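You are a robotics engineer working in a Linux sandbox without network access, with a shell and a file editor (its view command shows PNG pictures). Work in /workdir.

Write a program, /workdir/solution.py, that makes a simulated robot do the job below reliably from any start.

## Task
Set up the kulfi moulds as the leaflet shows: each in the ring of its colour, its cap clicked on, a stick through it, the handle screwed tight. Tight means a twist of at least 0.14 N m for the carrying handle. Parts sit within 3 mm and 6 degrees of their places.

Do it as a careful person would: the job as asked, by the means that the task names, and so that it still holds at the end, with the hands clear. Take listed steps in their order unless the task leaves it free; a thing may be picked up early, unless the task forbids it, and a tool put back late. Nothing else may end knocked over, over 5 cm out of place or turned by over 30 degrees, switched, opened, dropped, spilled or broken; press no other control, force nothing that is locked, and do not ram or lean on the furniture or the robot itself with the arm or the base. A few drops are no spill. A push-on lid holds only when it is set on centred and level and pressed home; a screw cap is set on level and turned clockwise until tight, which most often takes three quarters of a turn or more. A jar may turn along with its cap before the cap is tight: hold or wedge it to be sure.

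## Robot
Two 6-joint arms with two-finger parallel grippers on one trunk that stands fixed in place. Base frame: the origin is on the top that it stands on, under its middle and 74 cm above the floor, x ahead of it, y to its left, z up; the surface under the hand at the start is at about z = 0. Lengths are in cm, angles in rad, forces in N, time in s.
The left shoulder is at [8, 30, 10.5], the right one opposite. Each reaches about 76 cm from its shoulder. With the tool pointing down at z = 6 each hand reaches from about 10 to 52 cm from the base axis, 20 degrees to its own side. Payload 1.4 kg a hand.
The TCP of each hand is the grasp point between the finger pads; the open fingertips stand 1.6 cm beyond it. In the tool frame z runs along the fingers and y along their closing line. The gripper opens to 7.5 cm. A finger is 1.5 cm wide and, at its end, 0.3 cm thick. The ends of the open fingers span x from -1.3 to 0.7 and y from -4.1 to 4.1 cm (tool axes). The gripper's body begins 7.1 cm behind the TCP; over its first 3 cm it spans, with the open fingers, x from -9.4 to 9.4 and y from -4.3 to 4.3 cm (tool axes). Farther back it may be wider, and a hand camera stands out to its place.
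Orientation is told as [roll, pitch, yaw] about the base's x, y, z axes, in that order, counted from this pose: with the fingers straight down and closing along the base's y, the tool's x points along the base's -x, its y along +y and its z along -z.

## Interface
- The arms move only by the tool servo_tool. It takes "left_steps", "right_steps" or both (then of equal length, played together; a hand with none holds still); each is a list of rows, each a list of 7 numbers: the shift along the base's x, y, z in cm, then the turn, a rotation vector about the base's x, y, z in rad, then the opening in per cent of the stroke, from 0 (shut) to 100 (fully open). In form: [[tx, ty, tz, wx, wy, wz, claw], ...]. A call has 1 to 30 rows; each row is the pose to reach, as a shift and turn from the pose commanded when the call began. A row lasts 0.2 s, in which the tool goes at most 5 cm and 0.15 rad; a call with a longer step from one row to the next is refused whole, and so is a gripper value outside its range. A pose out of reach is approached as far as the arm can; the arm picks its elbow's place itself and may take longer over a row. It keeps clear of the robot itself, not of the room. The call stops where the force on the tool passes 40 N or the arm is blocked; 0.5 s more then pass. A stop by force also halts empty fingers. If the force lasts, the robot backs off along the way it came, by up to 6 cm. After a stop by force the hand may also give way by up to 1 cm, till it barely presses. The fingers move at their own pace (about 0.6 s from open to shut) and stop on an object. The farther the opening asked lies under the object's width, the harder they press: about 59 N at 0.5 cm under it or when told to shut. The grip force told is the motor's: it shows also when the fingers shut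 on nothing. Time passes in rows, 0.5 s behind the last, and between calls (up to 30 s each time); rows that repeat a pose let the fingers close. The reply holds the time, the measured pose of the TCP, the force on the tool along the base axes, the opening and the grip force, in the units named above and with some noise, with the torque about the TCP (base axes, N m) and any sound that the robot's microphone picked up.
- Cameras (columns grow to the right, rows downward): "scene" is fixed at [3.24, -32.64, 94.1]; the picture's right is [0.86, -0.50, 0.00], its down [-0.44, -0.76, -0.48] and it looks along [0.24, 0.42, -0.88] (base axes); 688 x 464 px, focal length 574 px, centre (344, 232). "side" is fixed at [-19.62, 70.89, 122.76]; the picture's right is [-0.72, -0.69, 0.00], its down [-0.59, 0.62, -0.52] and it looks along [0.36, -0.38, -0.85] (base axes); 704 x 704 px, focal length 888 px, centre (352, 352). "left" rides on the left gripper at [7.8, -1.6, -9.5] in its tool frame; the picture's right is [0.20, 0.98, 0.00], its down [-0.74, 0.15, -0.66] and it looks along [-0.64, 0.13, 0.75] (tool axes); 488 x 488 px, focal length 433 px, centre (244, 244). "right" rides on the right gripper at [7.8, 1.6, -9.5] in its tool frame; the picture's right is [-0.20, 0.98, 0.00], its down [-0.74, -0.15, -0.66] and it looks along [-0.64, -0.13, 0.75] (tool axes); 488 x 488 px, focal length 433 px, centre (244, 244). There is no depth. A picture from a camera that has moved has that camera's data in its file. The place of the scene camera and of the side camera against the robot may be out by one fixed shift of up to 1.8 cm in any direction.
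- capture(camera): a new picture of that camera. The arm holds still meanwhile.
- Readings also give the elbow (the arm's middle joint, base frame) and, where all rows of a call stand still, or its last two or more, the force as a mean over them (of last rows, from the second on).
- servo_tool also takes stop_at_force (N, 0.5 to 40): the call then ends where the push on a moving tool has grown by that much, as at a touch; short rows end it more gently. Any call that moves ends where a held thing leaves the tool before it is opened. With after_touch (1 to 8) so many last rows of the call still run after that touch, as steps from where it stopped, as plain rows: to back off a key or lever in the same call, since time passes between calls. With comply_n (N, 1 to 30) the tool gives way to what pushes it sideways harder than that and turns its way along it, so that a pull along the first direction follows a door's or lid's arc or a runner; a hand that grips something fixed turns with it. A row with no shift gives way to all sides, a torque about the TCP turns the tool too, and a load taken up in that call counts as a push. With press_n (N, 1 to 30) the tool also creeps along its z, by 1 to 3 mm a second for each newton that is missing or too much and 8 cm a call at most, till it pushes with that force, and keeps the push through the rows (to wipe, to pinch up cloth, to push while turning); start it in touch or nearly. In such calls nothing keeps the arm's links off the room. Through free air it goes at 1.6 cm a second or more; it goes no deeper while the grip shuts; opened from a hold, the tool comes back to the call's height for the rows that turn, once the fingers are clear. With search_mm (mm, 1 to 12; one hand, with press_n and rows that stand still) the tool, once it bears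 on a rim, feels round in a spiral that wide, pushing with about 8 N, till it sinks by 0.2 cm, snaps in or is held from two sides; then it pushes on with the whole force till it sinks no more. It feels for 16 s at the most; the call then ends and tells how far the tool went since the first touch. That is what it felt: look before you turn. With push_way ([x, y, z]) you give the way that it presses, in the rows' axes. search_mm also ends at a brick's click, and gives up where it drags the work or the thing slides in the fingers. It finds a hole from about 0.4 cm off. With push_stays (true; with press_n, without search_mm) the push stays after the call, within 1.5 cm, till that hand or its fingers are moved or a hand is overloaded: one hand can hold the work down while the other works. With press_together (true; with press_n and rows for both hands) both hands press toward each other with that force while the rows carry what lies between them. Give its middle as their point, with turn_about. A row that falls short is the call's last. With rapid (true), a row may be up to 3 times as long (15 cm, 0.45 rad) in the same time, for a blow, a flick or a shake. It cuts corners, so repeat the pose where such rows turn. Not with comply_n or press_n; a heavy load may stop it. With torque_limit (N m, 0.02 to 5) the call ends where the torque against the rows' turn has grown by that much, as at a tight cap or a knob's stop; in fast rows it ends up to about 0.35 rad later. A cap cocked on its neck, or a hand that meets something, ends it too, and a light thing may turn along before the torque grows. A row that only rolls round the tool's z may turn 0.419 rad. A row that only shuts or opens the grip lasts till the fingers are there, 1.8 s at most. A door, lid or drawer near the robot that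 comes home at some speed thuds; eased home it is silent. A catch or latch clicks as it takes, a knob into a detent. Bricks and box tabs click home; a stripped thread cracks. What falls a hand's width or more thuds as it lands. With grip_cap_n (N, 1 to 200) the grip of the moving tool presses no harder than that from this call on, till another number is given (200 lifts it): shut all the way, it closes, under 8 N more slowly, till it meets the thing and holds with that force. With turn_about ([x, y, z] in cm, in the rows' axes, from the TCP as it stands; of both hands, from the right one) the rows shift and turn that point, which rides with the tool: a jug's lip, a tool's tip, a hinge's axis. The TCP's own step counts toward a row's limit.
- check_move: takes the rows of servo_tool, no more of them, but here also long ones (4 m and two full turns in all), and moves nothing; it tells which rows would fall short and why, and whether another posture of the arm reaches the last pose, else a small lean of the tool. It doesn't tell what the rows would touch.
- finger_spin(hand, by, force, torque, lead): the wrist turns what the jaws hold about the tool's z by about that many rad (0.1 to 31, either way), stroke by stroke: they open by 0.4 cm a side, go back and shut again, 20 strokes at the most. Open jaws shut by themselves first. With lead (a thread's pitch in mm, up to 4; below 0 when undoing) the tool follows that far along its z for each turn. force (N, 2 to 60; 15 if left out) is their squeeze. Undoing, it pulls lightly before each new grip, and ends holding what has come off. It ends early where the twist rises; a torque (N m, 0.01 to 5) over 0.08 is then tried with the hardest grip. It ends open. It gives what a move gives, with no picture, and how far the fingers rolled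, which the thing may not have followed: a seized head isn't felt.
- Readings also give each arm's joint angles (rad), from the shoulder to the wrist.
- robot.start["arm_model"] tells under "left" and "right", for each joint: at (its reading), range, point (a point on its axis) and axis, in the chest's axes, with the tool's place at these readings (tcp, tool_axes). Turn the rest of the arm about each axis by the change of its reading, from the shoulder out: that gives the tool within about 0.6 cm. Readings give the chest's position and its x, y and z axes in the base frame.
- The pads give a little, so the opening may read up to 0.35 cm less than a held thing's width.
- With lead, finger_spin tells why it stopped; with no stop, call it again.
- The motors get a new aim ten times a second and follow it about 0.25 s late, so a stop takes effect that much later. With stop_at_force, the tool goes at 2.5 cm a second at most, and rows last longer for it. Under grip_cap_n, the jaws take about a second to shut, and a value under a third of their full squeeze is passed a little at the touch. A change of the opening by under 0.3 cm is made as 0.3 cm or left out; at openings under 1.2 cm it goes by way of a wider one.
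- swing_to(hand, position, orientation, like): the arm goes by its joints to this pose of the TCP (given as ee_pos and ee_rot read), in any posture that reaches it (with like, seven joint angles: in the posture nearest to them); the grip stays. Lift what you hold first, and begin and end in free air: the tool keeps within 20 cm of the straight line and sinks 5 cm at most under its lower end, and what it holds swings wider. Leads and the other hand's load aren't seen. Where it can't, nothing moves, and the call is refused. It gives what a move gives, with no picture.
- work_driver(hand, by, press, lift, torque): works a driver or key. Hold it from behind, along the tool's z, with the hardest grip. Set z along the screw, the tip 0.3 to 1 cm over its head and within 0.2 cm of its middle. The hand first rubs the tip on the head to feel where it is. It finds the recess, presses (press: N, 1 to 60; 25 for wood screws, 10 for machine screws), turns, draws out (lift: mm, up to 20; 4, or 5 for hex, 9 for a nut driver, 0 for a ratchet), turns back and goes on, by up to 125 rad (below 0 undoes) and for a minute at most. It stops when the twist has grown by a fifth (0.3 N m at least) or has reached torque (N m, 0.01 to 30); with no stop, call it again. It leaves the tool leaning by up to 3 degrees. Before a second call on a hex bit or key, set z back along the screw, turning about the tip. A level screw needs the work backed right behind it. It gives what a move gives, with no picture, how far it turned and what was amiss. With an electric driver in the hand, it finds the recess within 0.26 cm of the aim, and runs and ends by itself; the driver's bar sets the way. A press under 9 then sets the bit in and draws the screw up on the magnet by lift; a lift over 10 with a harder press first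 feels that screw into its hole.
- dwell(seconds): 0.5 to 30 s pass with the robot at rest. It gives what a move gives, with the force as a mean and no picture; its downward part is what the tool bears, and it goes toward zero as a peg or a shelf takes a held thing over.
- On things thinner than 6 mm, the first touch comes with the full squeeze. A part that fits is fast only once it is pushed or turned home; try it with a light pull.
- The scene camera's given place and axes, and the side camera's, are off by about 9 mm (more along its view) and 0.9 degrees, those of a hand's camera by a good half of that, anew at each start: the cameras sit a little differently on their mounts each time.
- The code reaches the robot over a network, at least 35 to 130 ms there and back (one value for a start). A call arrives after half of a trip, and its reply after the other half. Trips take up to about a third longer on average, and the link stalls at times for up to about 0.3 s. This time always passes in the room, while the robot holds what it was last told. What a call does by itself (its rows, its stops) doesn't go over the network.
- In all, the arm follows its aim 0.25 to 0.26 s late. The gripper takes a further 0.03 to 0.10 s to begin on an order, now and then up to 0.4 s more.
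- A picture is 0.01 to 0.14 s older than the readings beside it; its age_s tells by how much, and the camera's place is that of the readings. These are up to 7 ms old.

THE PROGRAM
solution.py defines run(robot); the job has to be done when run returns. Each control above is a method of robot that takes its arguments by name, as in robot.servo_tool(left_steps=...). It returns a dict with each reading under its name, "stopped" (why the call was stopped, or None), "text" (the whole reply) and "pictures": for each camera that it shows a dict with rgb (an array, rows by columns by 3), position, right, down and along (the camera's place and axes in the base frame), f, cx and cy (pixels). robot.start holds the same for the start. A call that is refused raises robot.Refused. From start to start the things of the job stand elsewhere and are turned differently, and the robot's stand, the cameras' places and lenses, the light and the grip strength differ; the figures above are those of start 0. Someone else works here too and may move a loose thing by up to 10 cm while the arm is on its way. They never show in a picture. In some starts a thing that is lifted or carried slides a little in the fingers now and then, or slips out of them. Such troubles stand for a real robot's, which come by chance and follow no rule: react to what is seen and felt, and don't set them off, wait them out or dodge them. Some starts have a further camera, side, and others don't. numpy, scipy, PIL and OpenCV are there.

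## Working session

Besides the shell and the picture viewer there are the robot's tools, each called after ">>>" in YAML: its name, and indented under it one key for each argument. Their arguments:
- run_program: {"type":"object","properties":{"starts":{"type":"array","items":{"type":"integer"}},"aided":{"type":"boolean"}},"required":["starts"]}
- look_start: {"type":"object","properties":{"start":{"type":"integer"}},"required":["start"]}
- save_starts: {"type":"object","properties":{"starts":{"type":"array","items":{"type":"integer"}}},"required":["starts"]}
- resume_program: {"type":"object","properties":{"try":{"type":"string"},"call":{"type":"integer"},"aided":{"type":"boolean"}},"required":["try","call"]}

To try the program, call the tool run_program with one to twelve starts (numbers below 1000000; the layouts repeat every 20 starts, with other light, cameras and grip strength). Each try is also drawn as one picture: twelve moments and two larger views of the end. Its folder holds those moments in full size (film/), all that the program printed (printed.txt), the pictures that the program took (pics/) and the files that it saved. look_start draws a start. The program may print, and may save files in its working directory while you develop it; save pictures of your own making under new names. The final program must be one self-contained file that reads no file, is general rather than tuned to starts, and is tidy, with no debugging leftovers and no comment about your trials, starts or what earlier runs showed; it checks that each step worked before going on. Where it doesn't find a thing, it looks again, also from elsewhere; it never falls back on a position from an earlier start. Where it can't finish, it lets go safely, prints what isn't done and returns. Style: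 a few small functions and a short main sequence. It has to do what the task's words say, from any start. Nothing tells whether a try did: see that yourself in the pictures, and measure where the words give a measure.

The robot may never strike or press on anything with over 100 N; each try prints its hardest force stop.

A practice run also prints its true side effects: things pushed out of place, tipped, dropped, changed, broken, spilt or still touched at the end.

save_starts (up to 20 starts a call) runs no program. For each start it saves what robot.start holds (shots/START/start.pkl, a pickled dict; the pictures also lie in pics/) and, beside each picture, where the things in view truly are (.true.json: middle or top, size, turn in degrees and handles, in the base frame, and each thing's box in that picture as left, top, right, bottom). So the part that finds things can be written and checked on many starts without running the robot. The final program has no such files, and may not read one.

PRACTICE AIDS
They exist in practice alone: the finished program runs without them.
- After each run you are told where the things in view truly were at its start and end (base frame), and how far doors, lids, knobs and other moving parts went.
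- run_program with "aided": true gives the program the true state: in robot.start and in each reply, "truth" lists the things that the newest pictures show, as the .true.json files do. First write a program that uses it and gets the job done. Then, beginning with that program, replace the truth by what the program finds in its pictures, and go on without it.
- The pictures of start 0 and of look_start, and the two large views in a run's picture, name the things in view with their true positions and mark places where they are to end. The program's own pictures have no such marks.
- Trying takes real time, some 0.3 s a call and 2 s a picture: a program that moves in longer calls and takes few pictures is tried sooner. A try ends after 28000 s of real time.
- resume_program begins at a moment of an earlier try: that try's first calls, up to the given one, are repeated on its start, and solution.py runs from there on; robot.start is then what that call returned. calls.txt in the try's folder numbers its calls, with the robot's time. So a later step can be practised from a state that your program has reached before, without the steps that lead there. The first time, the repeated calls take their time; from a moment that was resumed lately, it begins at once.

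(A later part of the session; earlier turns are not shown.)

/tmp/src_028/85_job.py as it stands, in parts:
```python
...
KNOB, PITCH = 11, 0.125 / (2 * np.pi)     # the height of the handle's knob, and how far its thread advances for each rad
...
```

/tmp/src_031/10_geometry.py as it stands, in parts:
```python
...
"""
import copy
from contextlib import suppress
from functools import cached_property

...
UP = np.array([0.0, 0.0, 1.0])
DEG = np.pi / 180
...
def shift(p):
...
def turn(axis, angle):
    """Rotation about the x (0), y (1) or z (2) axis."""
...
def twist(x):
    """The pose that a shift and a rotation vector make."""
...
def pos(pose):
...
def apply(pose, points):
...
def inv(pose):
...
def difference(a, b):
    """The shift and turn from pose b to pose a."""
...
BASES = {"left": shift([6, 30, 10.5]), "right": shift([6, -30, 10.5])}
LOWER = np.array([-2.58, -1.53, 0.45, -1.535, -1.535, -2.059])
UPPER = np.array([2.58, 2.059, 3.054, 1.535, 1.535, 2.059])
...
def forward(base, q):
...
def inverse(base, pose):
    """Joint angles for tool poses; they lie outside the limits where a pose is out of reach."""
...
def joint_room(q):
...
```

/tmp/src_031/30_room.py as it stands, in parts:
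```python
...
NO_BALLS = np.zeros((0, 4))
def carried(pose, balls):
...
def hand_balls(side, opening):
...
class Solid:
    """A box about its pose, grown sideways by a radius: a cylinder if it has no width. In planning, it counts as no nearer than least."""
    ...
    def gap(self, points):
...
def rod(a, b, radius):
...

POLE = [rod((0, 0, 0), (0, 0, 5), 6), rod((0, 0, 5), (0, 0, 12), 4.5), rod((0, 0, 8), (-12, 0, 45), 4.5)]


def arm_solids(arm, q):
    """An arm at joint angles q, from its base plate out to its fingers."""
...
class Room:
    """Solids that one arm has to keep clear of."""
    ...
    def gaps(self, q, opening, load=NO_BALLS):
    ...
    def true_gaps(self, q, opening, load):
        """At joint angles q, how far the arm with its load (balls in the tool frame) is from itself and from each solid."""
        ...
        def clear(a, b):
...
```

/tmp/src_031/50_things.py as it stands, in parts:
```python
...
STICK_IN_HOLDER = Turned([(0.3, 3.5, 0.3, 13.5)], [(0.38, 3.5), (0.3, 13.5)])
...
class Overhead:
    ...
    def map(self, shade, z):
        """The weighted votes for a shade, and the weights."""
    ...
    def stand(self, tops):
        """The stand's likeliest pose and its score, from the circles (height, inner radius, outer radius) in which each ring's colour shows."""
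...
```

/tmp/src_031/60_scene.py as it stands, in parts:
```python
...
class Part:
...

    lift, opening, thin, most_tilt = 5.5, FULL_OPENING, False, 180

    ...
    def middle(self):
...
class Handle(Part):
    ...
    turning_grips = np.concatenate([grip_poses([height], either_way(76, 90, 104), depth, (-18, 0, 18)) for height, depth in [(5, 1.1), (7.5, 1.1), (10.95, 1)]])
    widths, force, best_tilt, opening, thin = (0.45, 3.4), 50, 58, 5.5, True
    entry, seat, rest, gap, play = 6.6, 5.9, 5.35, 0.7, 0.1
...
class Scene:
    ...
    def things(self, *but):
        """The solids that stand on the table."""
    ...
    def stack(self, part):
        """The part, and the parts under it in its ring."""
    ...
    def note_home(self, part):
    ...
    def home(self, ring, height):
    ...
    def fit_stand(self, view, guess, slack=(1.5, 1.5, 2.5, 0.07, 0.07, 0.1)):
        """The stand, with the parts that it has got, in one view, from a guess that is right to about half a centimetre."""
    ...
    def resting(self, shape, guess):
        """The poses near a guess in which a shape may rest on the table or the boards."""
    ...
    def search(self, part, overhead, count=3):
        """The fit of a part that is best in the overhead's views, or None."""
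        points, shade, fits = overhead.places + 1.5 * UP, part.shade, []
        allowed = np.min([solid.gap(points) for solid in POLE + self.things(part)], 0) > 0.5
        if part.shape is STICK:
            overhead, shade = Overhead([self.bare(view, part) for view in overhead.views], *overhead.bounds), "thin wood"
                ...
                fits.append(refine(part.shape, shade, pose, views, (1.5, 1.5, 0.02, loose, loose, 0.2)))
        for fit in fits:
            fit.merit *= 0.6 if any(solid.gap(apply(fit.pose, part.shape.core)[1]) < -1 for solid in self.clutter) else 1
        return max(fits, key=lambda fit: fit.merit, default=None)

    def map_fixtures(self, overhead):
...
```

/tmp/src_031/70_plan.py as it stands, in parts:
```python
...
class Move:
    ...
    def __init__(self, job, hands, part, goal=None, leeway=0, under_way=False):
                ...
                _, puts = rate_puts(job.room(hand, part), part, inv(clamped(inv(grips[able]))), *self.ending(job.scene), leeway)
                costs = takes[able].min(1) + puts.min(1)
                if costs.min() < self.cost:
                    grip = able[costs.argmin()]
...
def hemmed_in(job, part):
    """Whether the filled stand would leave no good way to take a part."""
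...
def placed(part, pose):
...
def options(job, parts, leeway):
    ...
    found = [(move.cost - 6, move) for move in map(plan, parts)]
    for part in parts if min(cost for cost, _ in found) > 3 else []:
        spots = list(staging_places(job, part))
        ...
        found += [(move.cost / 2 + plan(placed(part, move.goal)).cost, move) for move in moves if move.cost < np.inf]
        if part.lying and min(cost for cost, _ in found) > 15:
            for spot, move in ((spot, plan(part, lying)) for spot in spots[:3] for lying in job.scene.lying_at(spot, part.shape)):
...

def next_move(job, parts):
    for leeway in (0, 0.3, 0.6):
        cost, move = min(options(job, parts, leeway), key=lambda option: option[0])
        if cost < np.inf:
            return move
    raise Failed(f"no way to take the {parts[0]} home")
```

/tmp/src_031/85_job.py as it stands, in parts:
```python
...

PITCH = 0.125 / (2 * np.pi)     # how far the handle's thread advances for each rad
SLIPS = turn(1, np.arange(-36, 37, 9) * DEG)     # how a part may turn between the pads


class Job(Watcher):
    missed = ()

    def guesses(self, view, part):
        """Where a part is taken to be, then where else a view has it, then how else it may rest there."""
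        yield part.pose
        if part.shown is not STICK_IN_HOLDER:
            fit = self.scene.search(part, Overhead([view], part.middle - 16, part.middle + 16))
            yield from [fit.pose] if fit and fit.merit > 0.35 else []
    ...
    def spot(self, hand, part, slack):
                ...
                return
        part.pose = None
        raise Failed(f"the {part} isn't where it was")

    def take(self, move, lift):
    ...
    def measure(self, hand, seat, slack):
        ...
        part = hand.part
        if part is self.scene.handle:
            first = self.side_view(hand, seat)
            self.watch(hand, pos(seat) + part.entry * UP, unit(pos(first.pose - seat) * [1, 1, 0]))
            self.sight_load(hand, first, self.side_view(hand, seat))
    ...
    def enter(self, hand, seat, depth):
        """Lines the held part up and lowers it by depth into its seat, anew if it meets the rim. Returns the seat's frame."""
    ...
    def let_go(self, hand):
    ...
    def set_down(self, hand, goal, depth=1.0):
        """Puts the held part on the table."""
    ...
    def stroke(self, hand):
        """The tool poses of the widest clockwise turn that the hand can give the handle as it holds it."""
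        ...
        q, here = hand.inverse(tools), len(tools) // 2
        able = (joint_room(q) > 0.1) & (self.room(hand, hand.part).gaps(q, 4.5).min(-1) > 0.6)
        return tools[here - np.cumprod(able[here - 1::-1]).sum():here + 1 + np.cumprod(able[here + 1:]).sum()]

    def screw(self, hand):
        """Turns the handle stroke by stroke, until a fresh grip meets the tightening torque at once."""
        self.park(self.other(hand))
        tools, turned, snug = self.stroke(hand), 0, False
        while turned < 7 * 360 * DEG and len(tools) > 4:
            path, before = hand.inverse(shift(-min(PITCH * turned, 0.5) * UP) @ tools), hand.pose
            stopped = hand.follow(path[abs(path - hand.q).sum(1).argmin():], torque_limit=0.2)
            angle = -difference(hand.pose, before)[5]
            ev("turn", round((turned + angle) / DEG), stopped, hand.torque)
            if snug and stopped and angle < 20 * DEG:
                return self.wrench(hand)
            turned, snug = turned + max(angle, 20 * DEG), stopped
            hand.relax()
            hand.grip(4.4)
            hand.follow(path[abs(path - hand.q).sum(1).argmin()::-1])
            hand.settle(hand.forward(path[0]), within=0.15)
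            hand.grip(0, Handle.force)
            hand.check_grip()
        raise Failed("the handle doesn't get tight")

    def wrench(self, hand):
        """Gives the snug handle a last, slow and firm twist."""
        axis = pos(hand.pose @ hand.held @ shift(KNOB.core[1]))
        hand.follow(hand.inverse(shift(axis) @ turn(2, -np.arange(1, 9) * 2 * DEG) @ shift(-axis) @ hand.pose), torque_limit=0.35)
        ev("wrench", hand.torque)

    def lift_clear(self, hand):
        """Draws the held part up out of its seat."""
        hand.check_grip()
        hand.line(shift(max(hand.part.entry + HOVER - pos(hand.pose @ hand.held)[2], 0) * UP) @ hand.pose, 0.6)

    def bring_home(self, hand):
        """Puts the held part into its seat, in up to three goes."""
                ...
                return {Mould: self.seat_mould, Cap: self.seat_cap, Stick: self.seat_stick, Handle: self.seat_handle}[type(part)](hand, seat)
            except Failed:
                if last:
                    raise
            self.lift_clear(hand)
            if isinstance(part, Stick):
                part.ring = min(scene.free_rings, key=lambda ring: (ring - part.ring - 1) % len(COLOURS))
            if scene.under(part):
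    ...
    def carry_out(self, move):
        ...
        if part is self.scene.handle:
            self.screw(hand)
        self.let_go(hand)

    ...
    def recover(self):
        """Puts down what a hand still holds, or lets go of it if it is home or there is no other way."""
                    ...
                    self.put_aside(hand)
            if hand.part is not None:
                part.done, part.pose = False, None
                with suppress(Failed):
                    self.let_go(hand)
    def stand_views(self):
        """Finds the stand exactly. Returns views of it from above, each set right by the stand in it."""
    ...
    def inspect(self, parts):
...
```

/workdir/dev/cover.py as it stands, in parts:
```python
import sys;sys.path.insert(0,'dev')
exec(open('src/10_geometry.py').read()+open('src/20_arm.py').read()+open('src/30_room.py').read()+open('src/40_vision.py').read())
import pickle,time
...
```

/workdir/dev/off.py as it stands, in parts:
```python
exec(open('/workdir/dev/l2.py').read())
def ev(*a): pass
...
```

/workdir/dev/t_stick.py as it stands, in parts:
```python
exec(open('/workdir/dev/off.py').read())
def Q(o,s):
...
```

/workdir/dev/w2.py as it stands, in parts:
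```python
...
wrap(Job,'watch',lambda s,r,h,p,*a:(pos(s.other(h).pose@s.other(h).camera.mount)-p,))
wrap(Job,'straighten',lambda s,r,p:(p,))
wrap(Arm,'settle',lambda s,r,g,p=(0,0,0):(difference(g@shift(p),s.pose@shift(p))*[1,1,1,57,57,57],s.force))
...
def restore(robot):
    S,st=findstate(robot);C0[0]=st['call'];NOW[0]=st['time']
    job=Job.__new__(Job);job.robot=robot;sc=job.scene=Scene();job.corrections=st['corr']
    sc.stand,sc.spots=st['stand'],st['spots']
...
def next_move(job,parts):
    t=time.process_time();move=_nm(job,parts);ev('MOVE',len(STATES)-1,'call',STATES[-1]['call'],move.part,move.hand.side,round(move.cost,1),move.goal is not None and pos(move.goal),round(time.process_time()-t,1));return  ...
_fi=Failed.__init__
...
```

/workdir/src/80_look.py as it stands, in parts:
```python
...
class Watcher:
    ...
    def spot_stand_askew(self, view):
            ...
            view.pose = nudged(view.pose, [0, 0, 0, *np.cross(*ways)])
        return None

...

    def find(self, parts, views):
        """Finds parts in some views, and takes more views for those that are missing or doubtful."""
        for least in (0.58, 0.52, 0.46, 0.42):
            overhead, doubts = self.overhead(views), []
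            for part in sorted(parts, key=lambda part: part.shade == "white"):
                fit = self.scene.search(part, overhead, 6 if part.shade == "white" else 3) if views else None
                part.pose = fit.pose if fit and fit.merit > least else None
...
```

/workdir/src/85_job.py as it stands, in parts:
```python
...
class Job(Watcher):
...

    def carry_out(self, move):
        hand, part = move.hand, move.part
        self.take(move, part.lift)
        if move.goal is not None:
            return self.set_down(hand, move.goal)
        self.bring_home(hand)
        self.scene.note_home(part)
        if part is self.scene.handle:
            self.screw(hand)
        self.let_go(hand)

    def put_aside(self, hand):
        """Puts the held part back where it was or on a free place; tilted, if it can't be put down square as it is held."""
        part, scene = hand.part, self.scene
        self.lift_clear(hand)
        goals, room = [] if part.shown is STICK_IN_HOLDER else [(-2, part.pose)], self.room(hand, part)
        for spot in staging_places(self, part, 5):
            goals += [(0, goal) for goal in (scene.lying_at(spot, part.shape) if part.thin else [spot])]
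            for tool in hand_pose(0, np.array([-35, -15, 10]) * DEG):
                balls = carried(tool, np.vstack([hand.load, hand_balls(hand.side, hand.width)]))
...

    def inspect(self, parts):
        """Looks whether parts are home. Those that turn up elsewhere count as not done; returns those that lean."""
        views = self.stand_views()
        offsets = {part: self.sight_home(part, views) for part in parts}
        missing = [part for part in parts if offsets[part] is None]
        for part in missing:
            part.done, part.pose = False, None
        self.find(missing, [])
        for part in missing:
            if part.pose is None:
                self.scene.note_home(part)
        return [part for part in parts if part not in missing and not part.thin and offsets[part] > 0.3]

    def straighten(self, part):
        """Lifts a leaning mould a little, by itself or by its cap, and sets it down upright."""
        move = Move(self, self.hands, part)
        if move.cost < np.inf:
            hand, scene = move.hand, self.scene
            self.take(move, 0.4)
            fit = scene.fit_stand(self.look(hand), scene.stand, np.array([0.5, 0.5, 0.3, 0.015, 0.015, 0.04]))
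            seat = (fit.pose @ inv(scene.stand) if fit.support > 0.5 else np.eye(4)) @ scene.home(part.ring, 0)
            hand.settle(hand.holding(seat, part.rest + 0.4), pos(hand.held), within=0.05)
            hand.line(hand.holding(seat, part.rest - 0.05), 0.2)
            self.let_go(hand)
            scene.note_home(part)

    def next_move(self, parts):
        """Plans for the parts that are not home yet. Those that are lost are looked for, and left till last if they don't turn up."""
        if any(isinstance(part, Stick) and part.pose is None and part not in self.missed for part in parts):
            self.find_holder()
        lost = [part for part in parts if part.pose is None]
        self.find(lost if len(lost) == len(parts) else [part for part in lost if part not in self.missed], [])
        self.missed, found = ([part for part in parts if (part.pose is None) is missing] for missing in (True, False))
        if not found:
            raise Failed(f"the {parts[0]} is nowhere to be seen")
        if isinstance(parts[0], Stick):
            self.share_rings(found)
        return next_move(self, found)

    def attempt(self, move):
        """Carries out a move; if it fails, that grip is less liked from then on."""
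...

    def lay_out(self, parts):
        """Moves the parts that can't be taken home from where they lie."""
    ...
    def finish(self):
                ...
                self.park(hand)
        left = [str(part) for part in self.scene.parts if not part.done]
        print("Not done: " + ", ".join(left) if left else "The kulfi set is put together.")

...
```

```bash
cd /workdir; cat > /tmp/e2.py <<'E'
import sys;sys.path.insert(0,'/workdir/dev')
from ed import *
J='src/85_job.py'
edit(J,
('''class Job(Watcher):
    missed = ()
''','''class Job(Watcher):
    """Takes the parts home. missed: the parts that the last search didn't turn up. setbacks: the failed goes, by hand, kind of part and ring."""

    def __init__(self, robot):
        super().__init__(robot)
        self.missed, self.setbacks = [], Counter()
'''),
("        if part.shown is not STICK_IN_HOLDER:\n            fit = self.scene.search","        if part.shown is not STICK_IN_HOLDER and not part.done:\n            fit = self.scene.search"),
('''        part.pose = None
        raise Failed(f"the {part} isn't where it was")''','''        if not part.done:
            part.pose = None
            raise Failed(f"the {part} isn't where it was")'''),
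("able = (joint_room(q) > 0.1) & (self.room","able = (joint_room(q) > 0.1) & (q[:, 2] > 0.65) & (self.room"),
('''            except Failed:
                if last:
                    raise
            self.lift_clear(hand)''','''            except Failed:
                hand.check_grip()
                self.setbacks[hand, type(part), part.ring] += 1
                if last:
                    raise
            self.lift_clear(hand)'''),
('''        if part is self.scene.handle:
            self.screw(hand)
        self.let_go(hand)''','''        if part is self.scene.handle:
            self.screw(hand)
        self.let_go(hand)'''),
('''            if hand.part is not None:
                part.done, part.pose = False, None
                with''','''            if hand.part is not None:
                part.pose = part.pose if part.done else None
                with'''),
)
between_(J,'    def screw(self, hand):','    def lift_clear','''    def screw(self, hand):
        """Turns the handle stroke by stroke, until a fresh grip meets the tightening torque at once.

        The joints' friction may end a stroke too, so the limit rises while strokes end early with little twist.
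        """
        self.park(self.other(hand))
        handle, tools, turned, limit = hand.part, self.stroke(hand), 0, TIGHT
        while turned < 7 * 360 * DEG and len(tools) > 4:
            path, before = hand.inverse(shift(-min(PITCH * turned, pos(handle.pose)[2] - handle.rest) * UP) @ tools), hand.pose
            stopped = hand.follow(path[abs(path - hand.q).sum(1).argmin():], torque_limit=limit)
            angle = -difference(hand.pose, before)[5]
            stuck = stopped and angle < 25 * DEG
            ev("turn", round((turned + angle) / DEG), stopped, hand.torque)
            if stuck and turned and (-hand.torque[2] > TIGHT or limit > 2 * TIGHT):
                return self.wrench(hand)
            turned, limit = turned + max(angle, 20 * DEG), limit + 0.07 if stuck else TIGHT
            hand.relax()
            hand.grip(4.4)
            hand.follow(path[abs(path - hand.q).sum(1).argmin()::-1])
            hand.settle(hand.forward(path[0]), within=0.15)
            hand.grip(0, Handle.force)
            hand.check_grip()
        raise Failed("the handle doesn't get tight")

    def wrench(self, hand):
        """Gives the snug handle a last, slow and firm twist."""
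        axis = pos(hand.pose @ hand.held @ shift(KNOB.core[1]))
        hand.part.tight = True
        hand.follow(hand.inverse(shift(axis) @ turn(2, -np.arange(1, 9) * 2 * DEG) @ shift(-axis) @ hand.pose), torque_limit=0.35)
        ev("wrench", hand.torque)

''')
edit(J,("PITCH = 0.125 / (2 * np.pi)     # how far the handle's thread advances for each rad\n","PITCH = 0.125 / (2 * np.pi)     # how far the handle's thread advances for each rad\nTIGHT = 0.2                     # the twist (N m) at which it counts as tight\n"),
("min(PITCH * turned, pos(handle.pose)[2] - handle.rest)","min(PITCH * turned, travel)"),
("        handle, tools, turned, limit = hand.part, self.stroke(hand), 0, TIGHT\n","        tools, turned, limit = self.stroke(hand), 0, TIGHT\n"),
("    def screw(self, hand):\n        \"\"\"Turns the handle stroke by stroke, until a fresh grip meets the tightening torque at once.","    def screw(self, hand, travel):\n        \"\"\"Turns the handle, which may sink by travel, stroke by stroke until a fresh grip meets the tightening torque at once."),
("            self.screw(hand)\n","            self.screw(hand, 0.5)\n"))
edit('src/10_geometry.py',("import copy\n","import copy\nfrom collections import Counter\n"))
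edit('src/60_scene.py',("widths, force, best_tilt, opening, thin = (0.45, 3.4), 50, 58, 5.5, True","widths, force, best_tilt, opening, thin, tight = (0.45, 3.4), 50, 58, 5.5, True, False"))
E
python3 /tmp/e2.py; grep -a -E ' turn [0-9]' runs/031_start{51,56}/events.txt | cut -d' ' -f3- | tr '\n' '|'; ls runs/031_start51; cat runs/031_start51/printed.txt
```

```text
t1487 turn 55 True [-0.06 -0.05 -0.07]|t1504 turn 165 False [ 0.02 -0.14 -0.04]|t1517 turn 166 True [-0.02  0.09 -0.11]|t1527 turn 295 False [ 0.03 -0.22  0.05]|t1544 turn 405 False [ 0.07 -0.18  0.04]|t1562 turn 515 False [-0.02 -0.42 -0.05]|t1574 turn 517 True [-0.17 -0.29 -0.03]|t1589 turn 645 False [0.19 0.   0.04]|t1604 turn 756 False [ 0.2  -0.14  0.03]|t1620 turn 866 False [ 0.02 -0.11 -0.01]|t1636 turn 976 False [ 0.13  0.02 -0.02]|t1653 turn 1086 False [-0.04 -0.18  0.04]|t1670 turn 1196 False [-0.14 -0.33 -0.01]|t1682 turn 1198 True [-0.2  -0.22 -0.01]|t1689 turn 1218 True [-0.1   0.02 -0.03]|t1643 turn 49 True [ 0.01 -0.17 -0.07]|t1661 turn 179 False [0.   0.22 0.03]|t1683 turn 310 False [ 0.03  0.18 -0.05]|t1702 turn 440 False [-0.07  0.08  0.06]|t1720 turn 570 False [-0.07  0.2   0.02]|t1738 turn 701 False [-0.1   0.02  0.02]|t1750 turn 717 True [ 0.14  0.03 -0.05]|t1767 turn 852 False [-0.01  0.16 -0.08]|t1786 turn 982 False [0.04 0.27 0.03]|t1809 turn 1112 False [-0.06  0.16  0.04]|t1827 turn 1243 False [0.02 0.08 0.08]|t1845 turn 1372 False [-0.04  0.18  0.03]|t1860 turn 1435 True [-0.16  0.07 -0.27]|t1873 turn 1445 True [-0.07 -0.23 -0.31]|calls.txt
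events.txt
film
film.png
log.pkl
pics
printed.txt
solution.py
states.pkl
Mishap: the yellow stick isn't where it was
The kulfi set is put together.
177 pics 938 calls
```

```bash
cd /workdir; cat > /tmp/e3.py <<'E'
import sys;sys.path.insert(0,'/workdir/dev')
from ed import *
J='src/85_job.py'
between_(J,'    def inspect(self, parts):','    def lay_out','''    def inspect(self, parts):
        """Looks whether parts are home. Those that turn up elsewhere count as not done; returns those that lean or are loose."""
        views = self.stand_views()
        offsets = {part: self.sight_home(part, views) for part in parts}
        missing = [part for part in parts if offsets[part] is None]
        for part in missing:
            part.done, part.pose = False, None
        try:
            self.find(missing, [], (0.58, 0.52, 0.48))
        finally:
            for part in missing:
                if part.pose is None:
                    self.scene.note_home(part)
        return [part for part in parts if part.done and (not part.tight or not part.thin and (offsets[part] or 0) > 0.3)]

    def straighten(self, move):
        """Lifts a leaning mould a little, by itself or by its cap, and sets it down upright."""
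        hand, part, scene = move.hand, move.part, self.scene
        self.take(move, 0.4)
        fit = scene.fit_stand(self.look(hand), scene.stand, np.array([0.5, 0.5, 0.3, 0.015, 0.015, 0.04]))
        seat = (fit.pose @ inv(scene.stand) if fit.support > 0.5 else np.eye(4)) @ scene.home(part.ring, 0)
        hand.settle(hand.holding(seat, part.rest + 0.4), pos(hand.held), within=0.05)
        hand.line(hand.holding(seat, part.rest - 0.05), 0.2)
        for straightened in reversed(scene.stack(part)):
            scene.note_home(straightened)

    def next_move(self, parts):
        """Plans for the parts that are not home yet. Those that are lost are looked for, and left till last if they don't turn up."""
        if any(isinstance(part, Stick) and part.pose is None and part not in self.missed for part in parts):
            self.find_holder()
        lost = [part for part in parts if part.pose is None]
        self.find(lost if len(lost) == len(parts) else [part for part in lost if part not in self.missed], [])
        self.missed, found = ([part for part in parts if (part.pose is None) is missing] for missing in (True, False))
        if not found:
            self.check_homes(parts)
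            raise Failed(f"the {parts[0]} doesn't lie about")
        if isinstance(parts[0], Stick):
            self.share_rings(found)
        move = next_move(self, found)
        if move is None:
            for part in found:
                part.pose = None
            raise Failed(f"no way to take the {found[0]} home")
        return move

    def check_homes(self, parts):
        """Notes which of some lost parts are in their places after all."""
        views = self.stand_views()
        for part in parts:
            for part.ring in self.scene.free_rings if isinstance(part, Stick) else [part.ring]:
                self.scene.note_home(part)
                if self.sight_home(part, views) is not None:
                    break
                part.done, part.pose = False, None

    def attempt(self, move):
        """Carries out a move; if it fails, that grip is less liked from then on."""
        try:
            self.carry_out(move)
        except Failed:
            move.part.failed_tools += (move.tool,)
            raise
        move.part.failed_tools = ()

    def install(self, parts):
        """Takes parts home one by one, looks them over and mends them, going on after a mishap."""
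        rounds, mishaps = 0, 0
        for _ in range(4 * len(parts) + 12):
            try:
                checkpoint(self)
                left = [part for part in parts if not part.done]
                if left:
                    self.attempt(self.next_move(left))
                    continue
                faulty, rounds = self.inspect(parts + [cap for cap in self.scene.caps if cap.done and cap not in parts]), rounds + 1
                if all(part.done for part in parts) and (not faulty or rounds > 4):
                    return
                for move in filter(None, (next_move(self, [part]) for part in faulty)):
                    self.attempt(move)
            except Exception as mishap:
                print("Mishap:", mishap)
                self.recover()
                mishaps += 1
                if mishaps > 9:
                    break
        if not all(part.done for part in parts):
            raise Failed(f"not every {type(parts[0]).__name__.lower()} could be put in its place")

''')
between_(J,'    def carry_out(self, move):','    def put_aside','''    def carry_out(self, move):
        """Takes a part to its goal, or mends it if it is home already."""
        hand, part = move.hand, move.part
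        if move.goal is not None:
            self.take(move, part.lift)
            return self.set_down(hand, move.goal)
        if not part.done:
            self.take(move, part.lift)
            self.bring_home(hand)
            self.scene.note_home(part)
        elif part.tight:
            self.straighten(move)
        else:
            self.take(move, 0)
        if not part.tight:
            self.screw(hand)
        self.let_go(hand)

''')
edit(J,("    def screw(self, hand, travel):\n        \"\"\"Turns the handle, which may sink by travel, stroke by stroke until","    def screw(self, hand):\n        \"\"\"Turns the handle stroke by stroke, until"),
("min(PITCH * turned, travel)","min(PITCH * turned, travel)"),
("        tools, turned, limit = self.stroke(hand), 0, TIGHT\n","        tools, turned, limit = self.stroke(hand), 0, TIGHT\n        travel = np.clip(pos(hand.pose @ hand.held)[2] - Handle.rest, 0.2, 0.5)\n"),
("for part in self.scene.parts if not part.done]\n        print","for part in self.scene.parts if not (part.done and part.tight)]\n        print"))
edit('src/60_scene.py',("lift, opening, thin, most_tilt = 5.5, FULL_OPENING, False, 180","lift, opening, thin, tight, most_tilt = 5.5, FULL_OPENING, False, True, 180"))
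edit('src/70_plan.py',
("    for part in parts if min(cost for cost, _ in found) > 3 else []:","    for part in parts if min(cost for cost, _ in found) > 3 and not parts[0].done else []:"),
("        if part.lying and min(cost","        if (part.lying or part.thin) and min(cost"),
('''    raise Failed(f"no way to take the {parts[0]} home")''','''    return None'''),
('''def next_move(job, parts):
''','''def next_move(job, parts):
    """The best move for any of the parts, or None."""
'''),
('''                costs = takes[able].min(1) + puts.min(1)
''','''                if part is job.scene.handle and goal is None:
                    puts = np.max([np.roll(puts, k, 1) for k in range(-3, 4)], 0)     # it takes room to turn
                costs = takes[able].min(1) + puts.min(1) + (goal is None) * 3 * job.setbacks[hand, type(part), part.ring]
'''))
edit('src/80_look.py',
("    def find(self, parts, views):\n        \"\"\"Finds parts in some views, and takes more views for those that are missing or doubtful.\"\"\"\n        for least in (0.58, 0.52, 0.46, 0.42):",
 "    def find(self, parts, views, merits=(0.58, 0.52, 0.46, 0.42)):\n        \"\"\"Finds parts in some views, and takes more views for those that are missing or doubtful, asking less of each round.\"\"\"\n        for round_, least in enumerate(merits):"),
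("6 if part.shade == \"white\" else 3)","(2 + round_) * (4 if part.shade == \"white\" else 2))"))
edit('dev/w2.py',("move=_nm(job,parts);ev('MOVE'","move=_nm(job,parts);move and ev('MOVE'"),("wrap(Job,'straighten',lambda s,r,p:(p,))","wrap(Job,'straighten',lambda s,r,m:(m.part,))"),("job.corrections=st['corr']","job.corrections=st['corr'];job.missed=[];job.setbacks=Counter()"))
edit('dev/off.py',("job.corrections=st['corr']","job.corrections=st['corr'];job.missed=[];job.setbacks=Counter()"))
E
python3 /tmp/e3.py
cat > dev/t_survey.py <<'E'
import sys;A=sys.argv[1:];sys.argv=['x']
exec(open('/workdir/dev/t_stick.py').read())
def tname(p): return p.shade+{'Mould':' kulfi mould','Cap':' mould cap'}.get(type(p).__name__,'?')
for run in A:
    lg=L(run)
    if 'survey' not in lg['views']: continue
    job=offline(run,0);sc=job.scene;T={}
    nmax=max(kv['n'] for kv in lg['views']['survey'])
    for p in lg['pics'][:nmax+1]:
        for t in p['truth'] or []: T[t['name']]=t
    views=[getview(run,kv,lg) for kv in lg['views']['survey']];o=job.overhead(views)
    parts=sc.moulds+sc.caps+[sc.handle]
    for p in parts: p.pose=None
    out=[];t0=time.time()
    for part in sorted(parts,key=lambda p:p.shade=='white'):
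        t=T.get(tname(part)) or [v for k,v in T.items() if 'handle' in k and part is sc.handle][:1];t=t[0] if isinstance(t,list) and t else t
        fit=sc.search(part,o,8 if part.shade=='white' else 4)
        e=np.linalg.norm((placed(part,fit.pose).middle-t['centre'])[:2]) if fit and t else -1
        s=f"{str(part)[:9]} {fit.merit if fit else 0:.2f} e{e:.1f}"
        if part.shade=='white':
            pts=o.places+1.5*UP
            part.pose=fit.pose if fit and e<1.5 else None
            if part.pose is not None:
                ghost=copy.copy(part);sc.parts.append(ghost);part.pose=None;f2=sc.search(part,o,8);sc.parts.pop();part.pose=ghost.pose
                s+=f" next {f2.merit if f2 else 0:.2f}"+(f" {placed(part,f2.pose).middle[:2].round()}" if f2 and f2.merit>.36 else '')
            out.append(s)
        else:
            part.pose=fit.pose if fit and fit.merit>.58 else None
            if not fit or fit.merit<.6 or e>1: out.append(s)
    print(run,' | '.join(out),round(time.time()-t0),flush=True)
E
R=$(ls runs | grep -E '^0(28|29|31)'); A=$(echo $R | cut -d' ' -f1-14); B=$(echo $R | cut -d' ' -f15-); (python3 dev/t_survey.py $A > /tmp/sa.txt 2>&1 &) ; python3 dev/t_survey.py $B > /tmp/sb.txt 2>&1; sleep 5; cat /tmp/sa.txt /tmp/sb.txt
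```

```text
Traceback (most recent call last):
  File "/workdir/dev/t_survey.py", line 5, in <module>
    lg=L(run)
  File "<string>", line 3, in L
FileNotFoundError: [Errno 2] No such file or directory: '/workdir/runs/028_start20/log.pkl'
029_start26 green mou 0.55 e0.5 | white mou 0.79 e0.0 next 0.41 [52. -7.] | white cap 0.59 e-1.0 next 0.37 [54. 25.] | handle 0.70 e-1.0 next 0.26 8
029_start27 yellow ca 0.51 e0.8 | white mou 0.67 e0.3 next 0.31 | white cap 0.68 e-1.0 next 0.21 | handle 0.50 e-1.0 next 0.29 9
029_start33 blue moul 0.60 e0.5 | white mou 0.65 e0.1 next 0.41 [ 32. -33.] | white cap 0.76 e-1.0 next 0.32 | handle 0.63 e-1.0 next 0.41 [25. 30.] 8
029_start40 blue moul 0.47 e0.6 | white mou 0.52 e0.1 next 0.46 [51. 15.] | white cap 0.72 e-1.0 next 0.42 [52.  7.] | handle 0.39 e-1.0 next 0.27 7
029_start45 white mou 0.79 e0.4 next 0.44 [53.  4.] | white cap 0.78 e-1.0 next 0.26 | handle 0.80 e-1.0 next 0.22 8
029_start49 blue moul 0.55 e0.8 | yellow mo 0.55 e0.3 | white mou 0.59 e0.5 next 0.45 [44. 23.] | white cap 0.69 e-1.0 next 0.28 | handle 0.53 e-1.0 next 0.29 9
029_start55 white mou 0.68 e0.1 next 0.47 [  5. -24.] | white cap 0.71 e-1.0 next 0.25 | handle 0.72 e-1.0 next 0.32 9
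031_start41 white mou 0.68 e0.2 next 0.65 [  7. -22.] | white cap 0.69 e-1.0 next 0.36 [  5. -27.] | handle 0.90 e-1.0 next 0.33 9
031_start43 blue moul 0.56 e0.4 | yellow mo 0.60 e0.2 | white mou 0.63 e0.2 next 0.47 [47. 18.] | white cap 0.68 e-1.0 next 0.34 | handle 0.63 e-1.0 next 0.43 [36. 22.] 9
031_start44 blue moul 0.49 e0.5 | white mou 0.62 e0.5 next 0.46 [52. 37.] | white cap 0.67 e-1.0 next 0.24 | handle 0.74 e-1.0 next 0.41 [50. 39.] 8
031_start46 blue moul 0.58 e0.3 | green mou 0.56 e0.9 | blue cap 0.46 e-1.0 | orange ca 0.53 e-1.0 | white mou 0.78 e0.0 next 0.48 [52. 25.] | white cap 0.62 e-1.0 next 0.32 | handle 0.67 e-1.0 next 0.39 [42. 37.] 8
031_start48 white mou 0.75 e0.2 next 0.43 [52. 16.] | white cap 0.74 e-1.0 next 0.28 | handle 0.78 e-1.0 next 0.44 [43. 28.] 8
031_start51 blue moul 0.53 e0.4 | white mou 0.63 e0.2 next 0.43 [46. 15.] | white cap 0.66 e-1.0 next 0.32 | handle 0.57 e-1.0 next 0.20 7
031_start52 blue moul 0.58 e0.4 | orange mo 0.57 e0.2 | green mou 0.57 e0.4 | white mou 0.38 e79.1 | white cap 0.73 e-1.0 next 0.23 | handle 0.80 e-1.0 next 0.36 [ 9. 29.] 7
031_start56 pink moul 0.53 e0.1 | white mou 0.81 e0.3 next 0.44 [50. -4.] | white cap 0.73 e-1.0 next 0.38 [51. -2.] | handle 0.76 e-1.0 next 0.24 8
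031_start57 white mou 0.66 e0.3 next 0.35 | white cap 0.65 e-1.0 next 0.17 | handle 0.56 e-1.0 next 0.18 8
```

```bash
cd /workdir; cat > /tmp/e4.py <<'E'
import sys;sys.path.insert(0,'/workdir/dev')
from ed import *
edit('src/60_scene.py',
("        allowed = np.min([solid.gap(points) for solid in POLE + self.things(part)], 0) > 0.5\n",
 "        allowed = (np.min([solid.gap(points) for solid in POLE + MOUNTS + self.things(part)], 0) > 0.5) * np.interp(points[..., 0], [-3, 3, 52, 62], [0.3, 1, 1, 0.3])\n"),
("        for fit in fits:\n            fit.merit *= 0.6 if any(solid.gap(apply(fit.pose, part.shape.core)[1]) < -1 for solid in self.clutter) else 1\n",
 "        for fit in fits:\n            middle = apply(fit.pose, part.shape.core)[1]\n            fit.merit *= 0.6 if any(solid.gap(middle) < -1 for solid in self.clutter + MOUNTS) else 1\n"
 "            fit.merit *= 0.87 if part.shade == \"white\" and any(solid.gap(middle) < 3 for solid in self.leaflet) else 1\n"))
edit('src/30_room.py',("rod((0, 0, 8), (-12, 0, 45), 4.5)]\n","rod((0, 0, 8), (-12, 0, 45), 4.5)]\nMOUNTS = [Solid(base @ shift(-10.5 * UP), (4.6, 11.3, 8)) for base in BASES.values()]\n"))
edit('dev/t_survey.py',("    lg=L(run)\n","    if not os.path.exists(f'/workdir/runs/{run}/log.pkl'): continue\n    lg=L(run)\n"),
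("t=T.get(tname(part)) or [v for k,v in T.items() if 'handle' in k and part is sc.handle][:1];t=t[0] if isinstance(t,list) and t else t","t=([v for k,v in T.items() if ('handle' in k if part is sc.handle else k.startswith(part.shade) and ('cap' in k)==isinstance(part,Cap))]+[None])[0]"))
E
python3 /tmp/e4.py; python3 - <<'E'
exec(open('/workdir/dev/l2.py').read())
lg=L('031_start52');print({t['name'] for p in lg['pics'][:40] for t in p['truth'] or []})
E
R=$(ls runs | grep -E '^0(28|29|31)'); A=$(echo $R | cut -d' ' -f1-16); B=$(echo $R | cut -d' ' -f17-); (python3 dev/t_survey.py $A > /tmp/sa.txt 2>&1 &) ; python3 dev/t_survey.py $B > /tmp/sb.txt 2>&1; sleep 15; cat /tmp/sa.txt /tmp/sb.txt
```

```text
{'green kulfi mould', 'pink kulfi mould', 'white kulfi mould', 'pink mould cap', 'yellow kulfi mould', 'kulfi stand', 'bamboo stick', 'blue kulfi mould', 'yellow mould cap', 'orange kulfi mould', 'green mould cap'}
028_start22 blue moul 0.60 e0.1 | white mou 0.70 e0.2 next 0.39 [52. 24.] | white cap 0.66 e-1.0 next 0.21 | handle 0.69 e-1.0 next 0.32 8
028_start26 pink moul 0.60 e0.2 | white mou 0.80 e0.0 next 0.39 [ 46. -38.] | white cap 0.59 e-1.0 next 0.34 | handle 0.66 e-1.0 next 0.18 9
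028_start27 yellow ca 0.49 e0.7 | white mou 0.67 e0.3 next 0.32 | white cap 0.68 e-1.0 next 0.27 | handle 0.48 e-1.0 next 0.25 9
028_start31 blue moul 0.47 e0.5 | white mou 0.64 e0.3 next 0.38 [ 48. -28.] | white cap 0.80 e-1.0 next 0.32 | handle 0.66 e-1.0 next 0.22 7
028_start32 white mou 0.63 e0.3 next 0.45 [52. 24.] | white cap 0.69 e-1.0 next 0.26 | handle 0.76 e-1.0 next 0.31 8
028_start33 orange ca 0.60 e-1.0 | white mou 0.62 e0.2 next 0.40 [ 32. -33.] | white cap 0.78 e-1.0 next 0.33 | handle 0.64 e-1.0 next 0.34 7
029_start22 blue moul 0.60 e0.1 | white mou 0.71 e0.2 next 0.47 [21. 35.] | white cap 0.65 e-1.0 next 0.22 | handle 0.68 e-1.0 next 0.23 8
029_start24 orange ca 0.42 e-1.0 | yellow ca 0.43 e0.3 | white mou 0.75 e0.4 next 0.40 [52. 37.] | white cap 0.67 e-1.0 next 0.36 | handle 0.84 e-1.0 next 0.75 [43. 45.] 8
029_start26 green mou 0.55 e0.5 | white mou 0.79 e0.0 next 0.41 [ 46. -38.] | white cap 0.59 e-1.0 next 0.32 | handle 0.70 e-1.0 next 0.26 8
029_start27 yellow ca 0.51 e0.8 | white mou 0.67 e0.3 next 0.31 | white cap 0.68 e-1.0 next 0.21 | handle 0.50 e-1.0 next 0.28 9
029_start33 blue moul 0.60 e0.5 | white mou 0.65 e0.1 next 0.41 [ 32. -33.] | white cap 0.76 e-1.0 next 0.32 | handle 0.63 e-1.0 next 0.41 [25. 30.] 8
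029_start40 blue moul 0.47 e0.6 | white mou 0.52 e0.1 next 0.43 [52. 24.] | white cap 0.72 e-1.0 next 0.37 [52.  7.] | handle 0.39 e-1.0 next 0.27 7
029_start45 white mou 0.79 e0.4 next 0.39 [53. 11.] | white cap 0.78 e-1.0 next 0.26 | handle 0.80 e-1.0 next 0.19 8
029_start49 blue moul 0.55 e0.8 | yellow mo 0.55 e0.3 | white mou 0.59 e0.5 next 0.42 [44. 36.] | white cap 0.69 e-1.0 next 0.28 | handle 0.53 e-1.0 next 0.29 8
029_start55 white mou 0.68 e0.1 next 0.39 [47.  2.] | white cap 0.71 e-1.0 next 0.36 | handle 0.72 e-1.0 next 0.32 8
031_start41 white mou 0.68 e0.2 next 0.46 [ 51. -29.] | white cap 0.69 e-1.0 next 0.31 | handle 0.90 e-1.0 next 0.22 8
031_start43 blue moul 0.56 e0.4 | yellow mo 0.60 e0.2 | white mou 0.63 e0.2 next 0.41 [47. 18.] | white cap 0.68 e-1.0 next 0.30 | handle 0.63 e-1.0 next 0.43 [36. 22.] 8
031_start44 blue moul 0.49 e0.5 | white mou 0.62 e0.5 next 0.41 [52. 29.] | white cap 0.67 e-1.0 next 0.24 | handle 0.74 e-1.0 next 0.36 8
031_start46 blue moul 0.58 e0.3 | green mou 0.56 e0.9 | blue cap 0.46 e-1.0 | orange ca 0.53 e-1.0 | white mou 0.78 e0.0 next 0.42 [52. 25.] | white cap 0.62 e-1.0 next 0.32 | handle 0.67 e-1.0 next 0.39 [42. 37.] 8
031_start48 white mou 0.75 e0.2 next 0.38 [52. 16.] | white cap 0.74 e-1.0 next 0.25 | handle 0.78 e-1.0 next 0.44 [43. 28.] 8
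031_start51 blue moul 0.53 e0.4 | white mou 0.63 e0.2 next 0.37 [46. 15.] | white cap 0.66 e-1.0 next 0.32 | handle 0.57 e-1.0 next 0.20 8
031_start52 blue moul 0.58 e0.4 | orange mo 0.57 e0.2 | green mou 0.57 e0.4 | white mou 0.52 e0.4 next 0.40 [52.  2.] | white cap 0.73 e-1.0 next 0.25 | handle 0.80 e-1.0 next 0.31 8
031_start56 pink moul 0.53 e0.1 | white mou 0.81 e0.3 next 0.39 [51.  7.] | white cap 0.73 e-1.0 next 0.36 | handle 0.76 e-1.0 next 0.24 8
031_start57 white mou 0.66 e0.3 next 0.44 [51. 22.] | white cap 0.65 e-1.0 next 0.17 | handle 0.56 e-1.0 next 0.18 8
```

```bash
cd /workdir; cat > dev/dry.py <<'E'
import sys;A=sys.argv[1:];sys.argv=['x']
exec(open('/workdir/dev/off.py').read())
import types,traceback
LOG=[];ROWS=[0];TURN=[0];JOB=[None];RNG=np.random.default_rng(1);HITS=Counter()
def follow(s,path,rest=1,**o):
    path=np.clip(path,LOWER+.02-[0,0,.1,0,0,0],UPPER-.02);job=JOB[0];before=s.pose
    ROWS[0]+=len(path)+rest+3.5
    oth=job.other(s);g=Room(s,arm_solids(oth,oth.q)).true_gaps(path,max(s.width,1),NO_BALLS)
    if g[:,2:6].min()<3.7: HITS['other']+=1;LOG.append(f'near other {g[:,2:6].min():.1f}')
    hand=carried(s.forward(path),hand_balls(s.side,s.width));p=hand[...,:3]-pos(s.base);d=np.linalg.norm(p-p[...,2:].clip(-10.5,0)*UP,axis=-1)-hand[...,3]
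    if d.min()<7: HITS['body']+=1
    s.q=s.aim=path[-1]
    if 'torque_limit' in o:
        TURN[0]-=difference(s.pose,before)[5];s.torque=np.zeros(3)
        if TURN[0]>1450*DEG:
            s.torque=np.array([0,0,-.3]);s.q=s.aim=path[0];return True
    return False
Arm.follow=follow
def grip(s,opening,force=None):
    ROWS[0]+=8;s.opening=opening;s.width=opening if opening else {Mould:4.2,Cap:5,Stick:.5,Handle:3}[type(JOB[0].cur)]
Arm.grip=grip
def press(s,*a,**k): s.snapped=True;ROWS[0]+=8
Arm.press=press;Arm.relax=lambda s:None
Job.look=lambda s,h,p=None:types.SimpleNamespace(pose=h.pose@h.camera.mount)
def spot(s,h,p,slack): s.cur=p
Job.spot=spot
def sight_load(s,h,*v):
    if not getattr(h,'slipped',1):
        h.slipped=1;c=pos(inv(h.held))*UP;h.held=turn(1,RNG.normal()*SLIP*DEG*(.3 if h.part.thin or isinstance(h.part,Cap) else 1))@h.held
    return True
Job.sight_load=sight_load
_take=Job.take
def take(s,m,l): _take(s,m,l);m.hand.slipped=0
Job.take=take
Job.sight_seat=lambda s,v,p,sl,note=True:s.scene.seat(p)
Job.side_view=lambda s,h,seat:s.look(s.other(h))
Job.stand_views=lambda s:[s.travel(h,h.lookouts[np.argmax(h.sight_from_above(pos(s.scene.stand)[None]+9*UP)[0][:,0]*RNG.uniform(.5,1,len(h.lookouts)))]) for h in s.hands]
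Job.sight_home=lambda s,p,v:0.0
Job.find_holder=lambda s:None
TRUE={}
def find(s,parts,*a):
    for p in parts: p.pose=TRUE.get(p)
Job.find=find
_sd=Job.set_down
def sd(s,h,*a): p=h.part;_sd(s,h,*a);TRUE[p]=p.pose
Job.set_down=sd
Job.seat_handle=lambda s,h,seat:s.enter(h,seat,.6)
_fi=Failed.__init__
def _fail(s,*a): LOG.append('F:'+str(a[0]));_fi(s,*a)
Failed.__init__=_fail
_nm=next_move
def next_move(job,parts):
    m=_nm(job,parts)
    if m: MOVES.append(m)
    if m and (m.cost>9 or VERB): LOG.append(f"{m.part}/{m.hand.side[0]}{m.cost:.0f}{'>' if m.goal is not None else ''}")
    return m
def print_(*a): 
    if not str(a[0]).startswith('The k'): LOG.append(' '.join(map(str,a)))
def shake(job,seed):
    rng=np.random.default_rng(seed);sc=job.scene
    T=shift([rng.uniform(-2.5,2.5),rng.uniform(-7,7),0])
    def mv(L): return [Solid(T@x.pose,x.half,x.radius,x.least) for x in L]
    sc.stand=T@sc.stand@turn(2,rng.uniform(0,6.28))
    for n in('boards','leaflet','holder','clutter'): setattr(sc,n,mv(getattr(sc,n)))
    sc.spots=sc.spots+pos(T)
    for p in sc.parts: p.pose=T@p.pose
    p=(sc.moulds+sc.caps+[sc.handle])[rng.integers(13)]
    for _ in range(50):
        a=rng.uniform(0,6.28);d=rng.uniform(4,10)*np.array([np.cos(a),np.sin(a),0]);pose=sc.resting(p.shape,shift(d)@p.pose)[0];pts=apply(pose,p.shape.core)
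        if min(x.gap(pts).min() for x in POLE+MOUNTS+sc.clutter+sc.things(p))>3.2: p.pose=pose;break
def dry(run,seed):
    job=JOB[0]=offline(run,0);sc=job.scene;LOG.clear();MOVES.clear();ROWS[0]=TURN[0]=0;HITS.clear();t0=time.time()
    if any(p.pose is None for p in sc.parts): return print(run,'incomplete')
    if run=='031_start52': sc.moulds[3].pose=shift([27.5,40.7,0.9])
    if seed: shake(job,seed)
    TRUE.update({p:p.pose for p in sc.parts})
    for h in job.hands:
        h.force=h.torque=np.zeros(3);h.snapped=False;h.q=h.aim=h.parking
    for h in job.hands: h.lookouts=h.lookouts[job.room(h).gaps(h.lookouts,7.5).min(-1)>1]
    P=globals()['print'] if 'print' in globals() else None;globals()['print']=print_
    try: assemble(job)
    except Failed as e: LOG.append('STOP')
    except Exception: LOG.append(traceback.format_exc())
    job.finish();del globals()['print']
    out=[]
    for x in LOG:
        if x.startswith('Mishap') and out and out[-1].endswith(x[8:]): out[-1]+='!';continue
        if not out or out[-1]!=x: out.append(x)
    print(run,seed,pos(sc.stand)[:2].round(),'OK' if all(p.done and p.tight for p in sc.parts) else 'FAIL',len(MOVES),'mv',round(ROWS[0]*.2),'s cpu',round(time.time()-t0),dict(HITS),'; '.join(out)[:WIDTH],flush=True)
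def assemble(job):
    sc=job.scene
    job.lay_out([cap for cap in sc.caps if hemmed_in(job,cap)]);job.install(sc.moulds);job.lay_out([sc.handle])
    for parts in(sc.caps,sc.sticks,[sc.handle]): job.install(parts)
MOVES=[];SLIP=5;VERB=os.environ.get('VERB');WIDTH=int(os.environ.get('W',420))
for a in A:
    run,_,seed=a.partition(':');dry(run,int(seed or 0))
E
cat > dev/dryall.sh <<'E'
#!/bin/bash
# dryall.sh seed
cd /workdir; export OMP_NUM_THREADS=1 OPENBLAS_NUM_THREADS=1
f(){ for r in "$@"; do echo -n "$r:$((S?S*100+${r##*start}:0)) "; done; }; S=$1
python3 dev/dry.py $(f 029_start40 031_start41 029_start22 031_start43 031_start44 029_start45 031_start46 029_start27 ) > /tmp/da.txt 2>&1 &
python3 dev/dry.py $(f 031_start48 029_start49 031_start51 031_start52 029_start33 029_start55 031_start56 031_start57) > /tmp/db.txt 2>&1; wait; cat /tmp/da.txt /tmp/db.txt
E
chmod +x dev/dryall.sh; time dev/dryall.sh 0
```

```text
029_start40 0 [33. 21.] OK 23 mv 1102 s cpu 21 {'other': 3} near other 3.6; near other 3.5
031_start41 0 [ 33. -19.] OK 22 mv 1117 s cpu 15 {} F:the white mould can't be put there as it is held!
029_start22 0 [33. 11.] OK 22 mv 1094 s cpu 16 {'other': 3} near other 3.6; near other 2.4; near other 2.5; F:a straight move leaves the arm's reach; F:no clear way for the arm
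031_start43 0 [28. 16.] OK 22 mv 1174 s cpu 17 {} handle/l12>; F:the left hand can't get a view of the orange stick; F:no clear way for the arm; F:the left hand can't get a view of the white stick
031_start44 0 [38. 20.] OK 22 mv 1088 s cpu 17 {} 
029_start45 0 [33. 11.] OK 25 mv 1220 s cpu 25 {} F:the orange stick can't be put there as it is held
031_start46 0 [33. 11.] OK 24 mv 1158 s cpu 22 {} 
029_start27 0 [30. 16.] OK 23 mv 1161 s cpu 21 {'body': 2, 'other': 2} near other 3.4; near other 3.3; F:no clear way for the arm; F:the left hand can't get a view of the blue stick
031_start48 0 [33. 21.] OK 21 mv 1030 s cpu 14 {} 
029_start49 0 [28. 21.] OK 21 mv 1067 s cpu 15 {} 
031_start51 0 [28. 21.] OK 21 mv 1127 s cpu 14 {} 
031_start52 0 [31. 15.] OK 21 mv 1039 s cpu 15 {'body': 2} F:no clear way for the arm
029_start33 0 [28. 21.] OK 20 mv 1118 s cpu 14 {} 
029_start55 0 [28. 16.] OK 22 mv 1137 s cpu 19 {'other': 5} near other 2.9; near other 2.5; near other 1.5; near other 2.1; near other 2.4; F:the left hand can't get a view of the orange stick; F:no clear way for the arm; F:the left hand can't get a view of the white stick
031_start56 0 [31. 12.] OK 24 mv 1202 s cpu 21 {'other': 6} near other 1.7; near other 1.6; near other 3.3; near other 3.1; near other 3.2; F:no clear way for the arm
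031_start57 0 [35. 15.] OK 22 mv 1076 s cpu 18 {'body': 2, 'other': 5} near other 1.9; near other 1.8; near other 1.6; near other 1.7; near other 2.1
real	2m34.376s
user	4m42.811s
sys	0m0.384s
```

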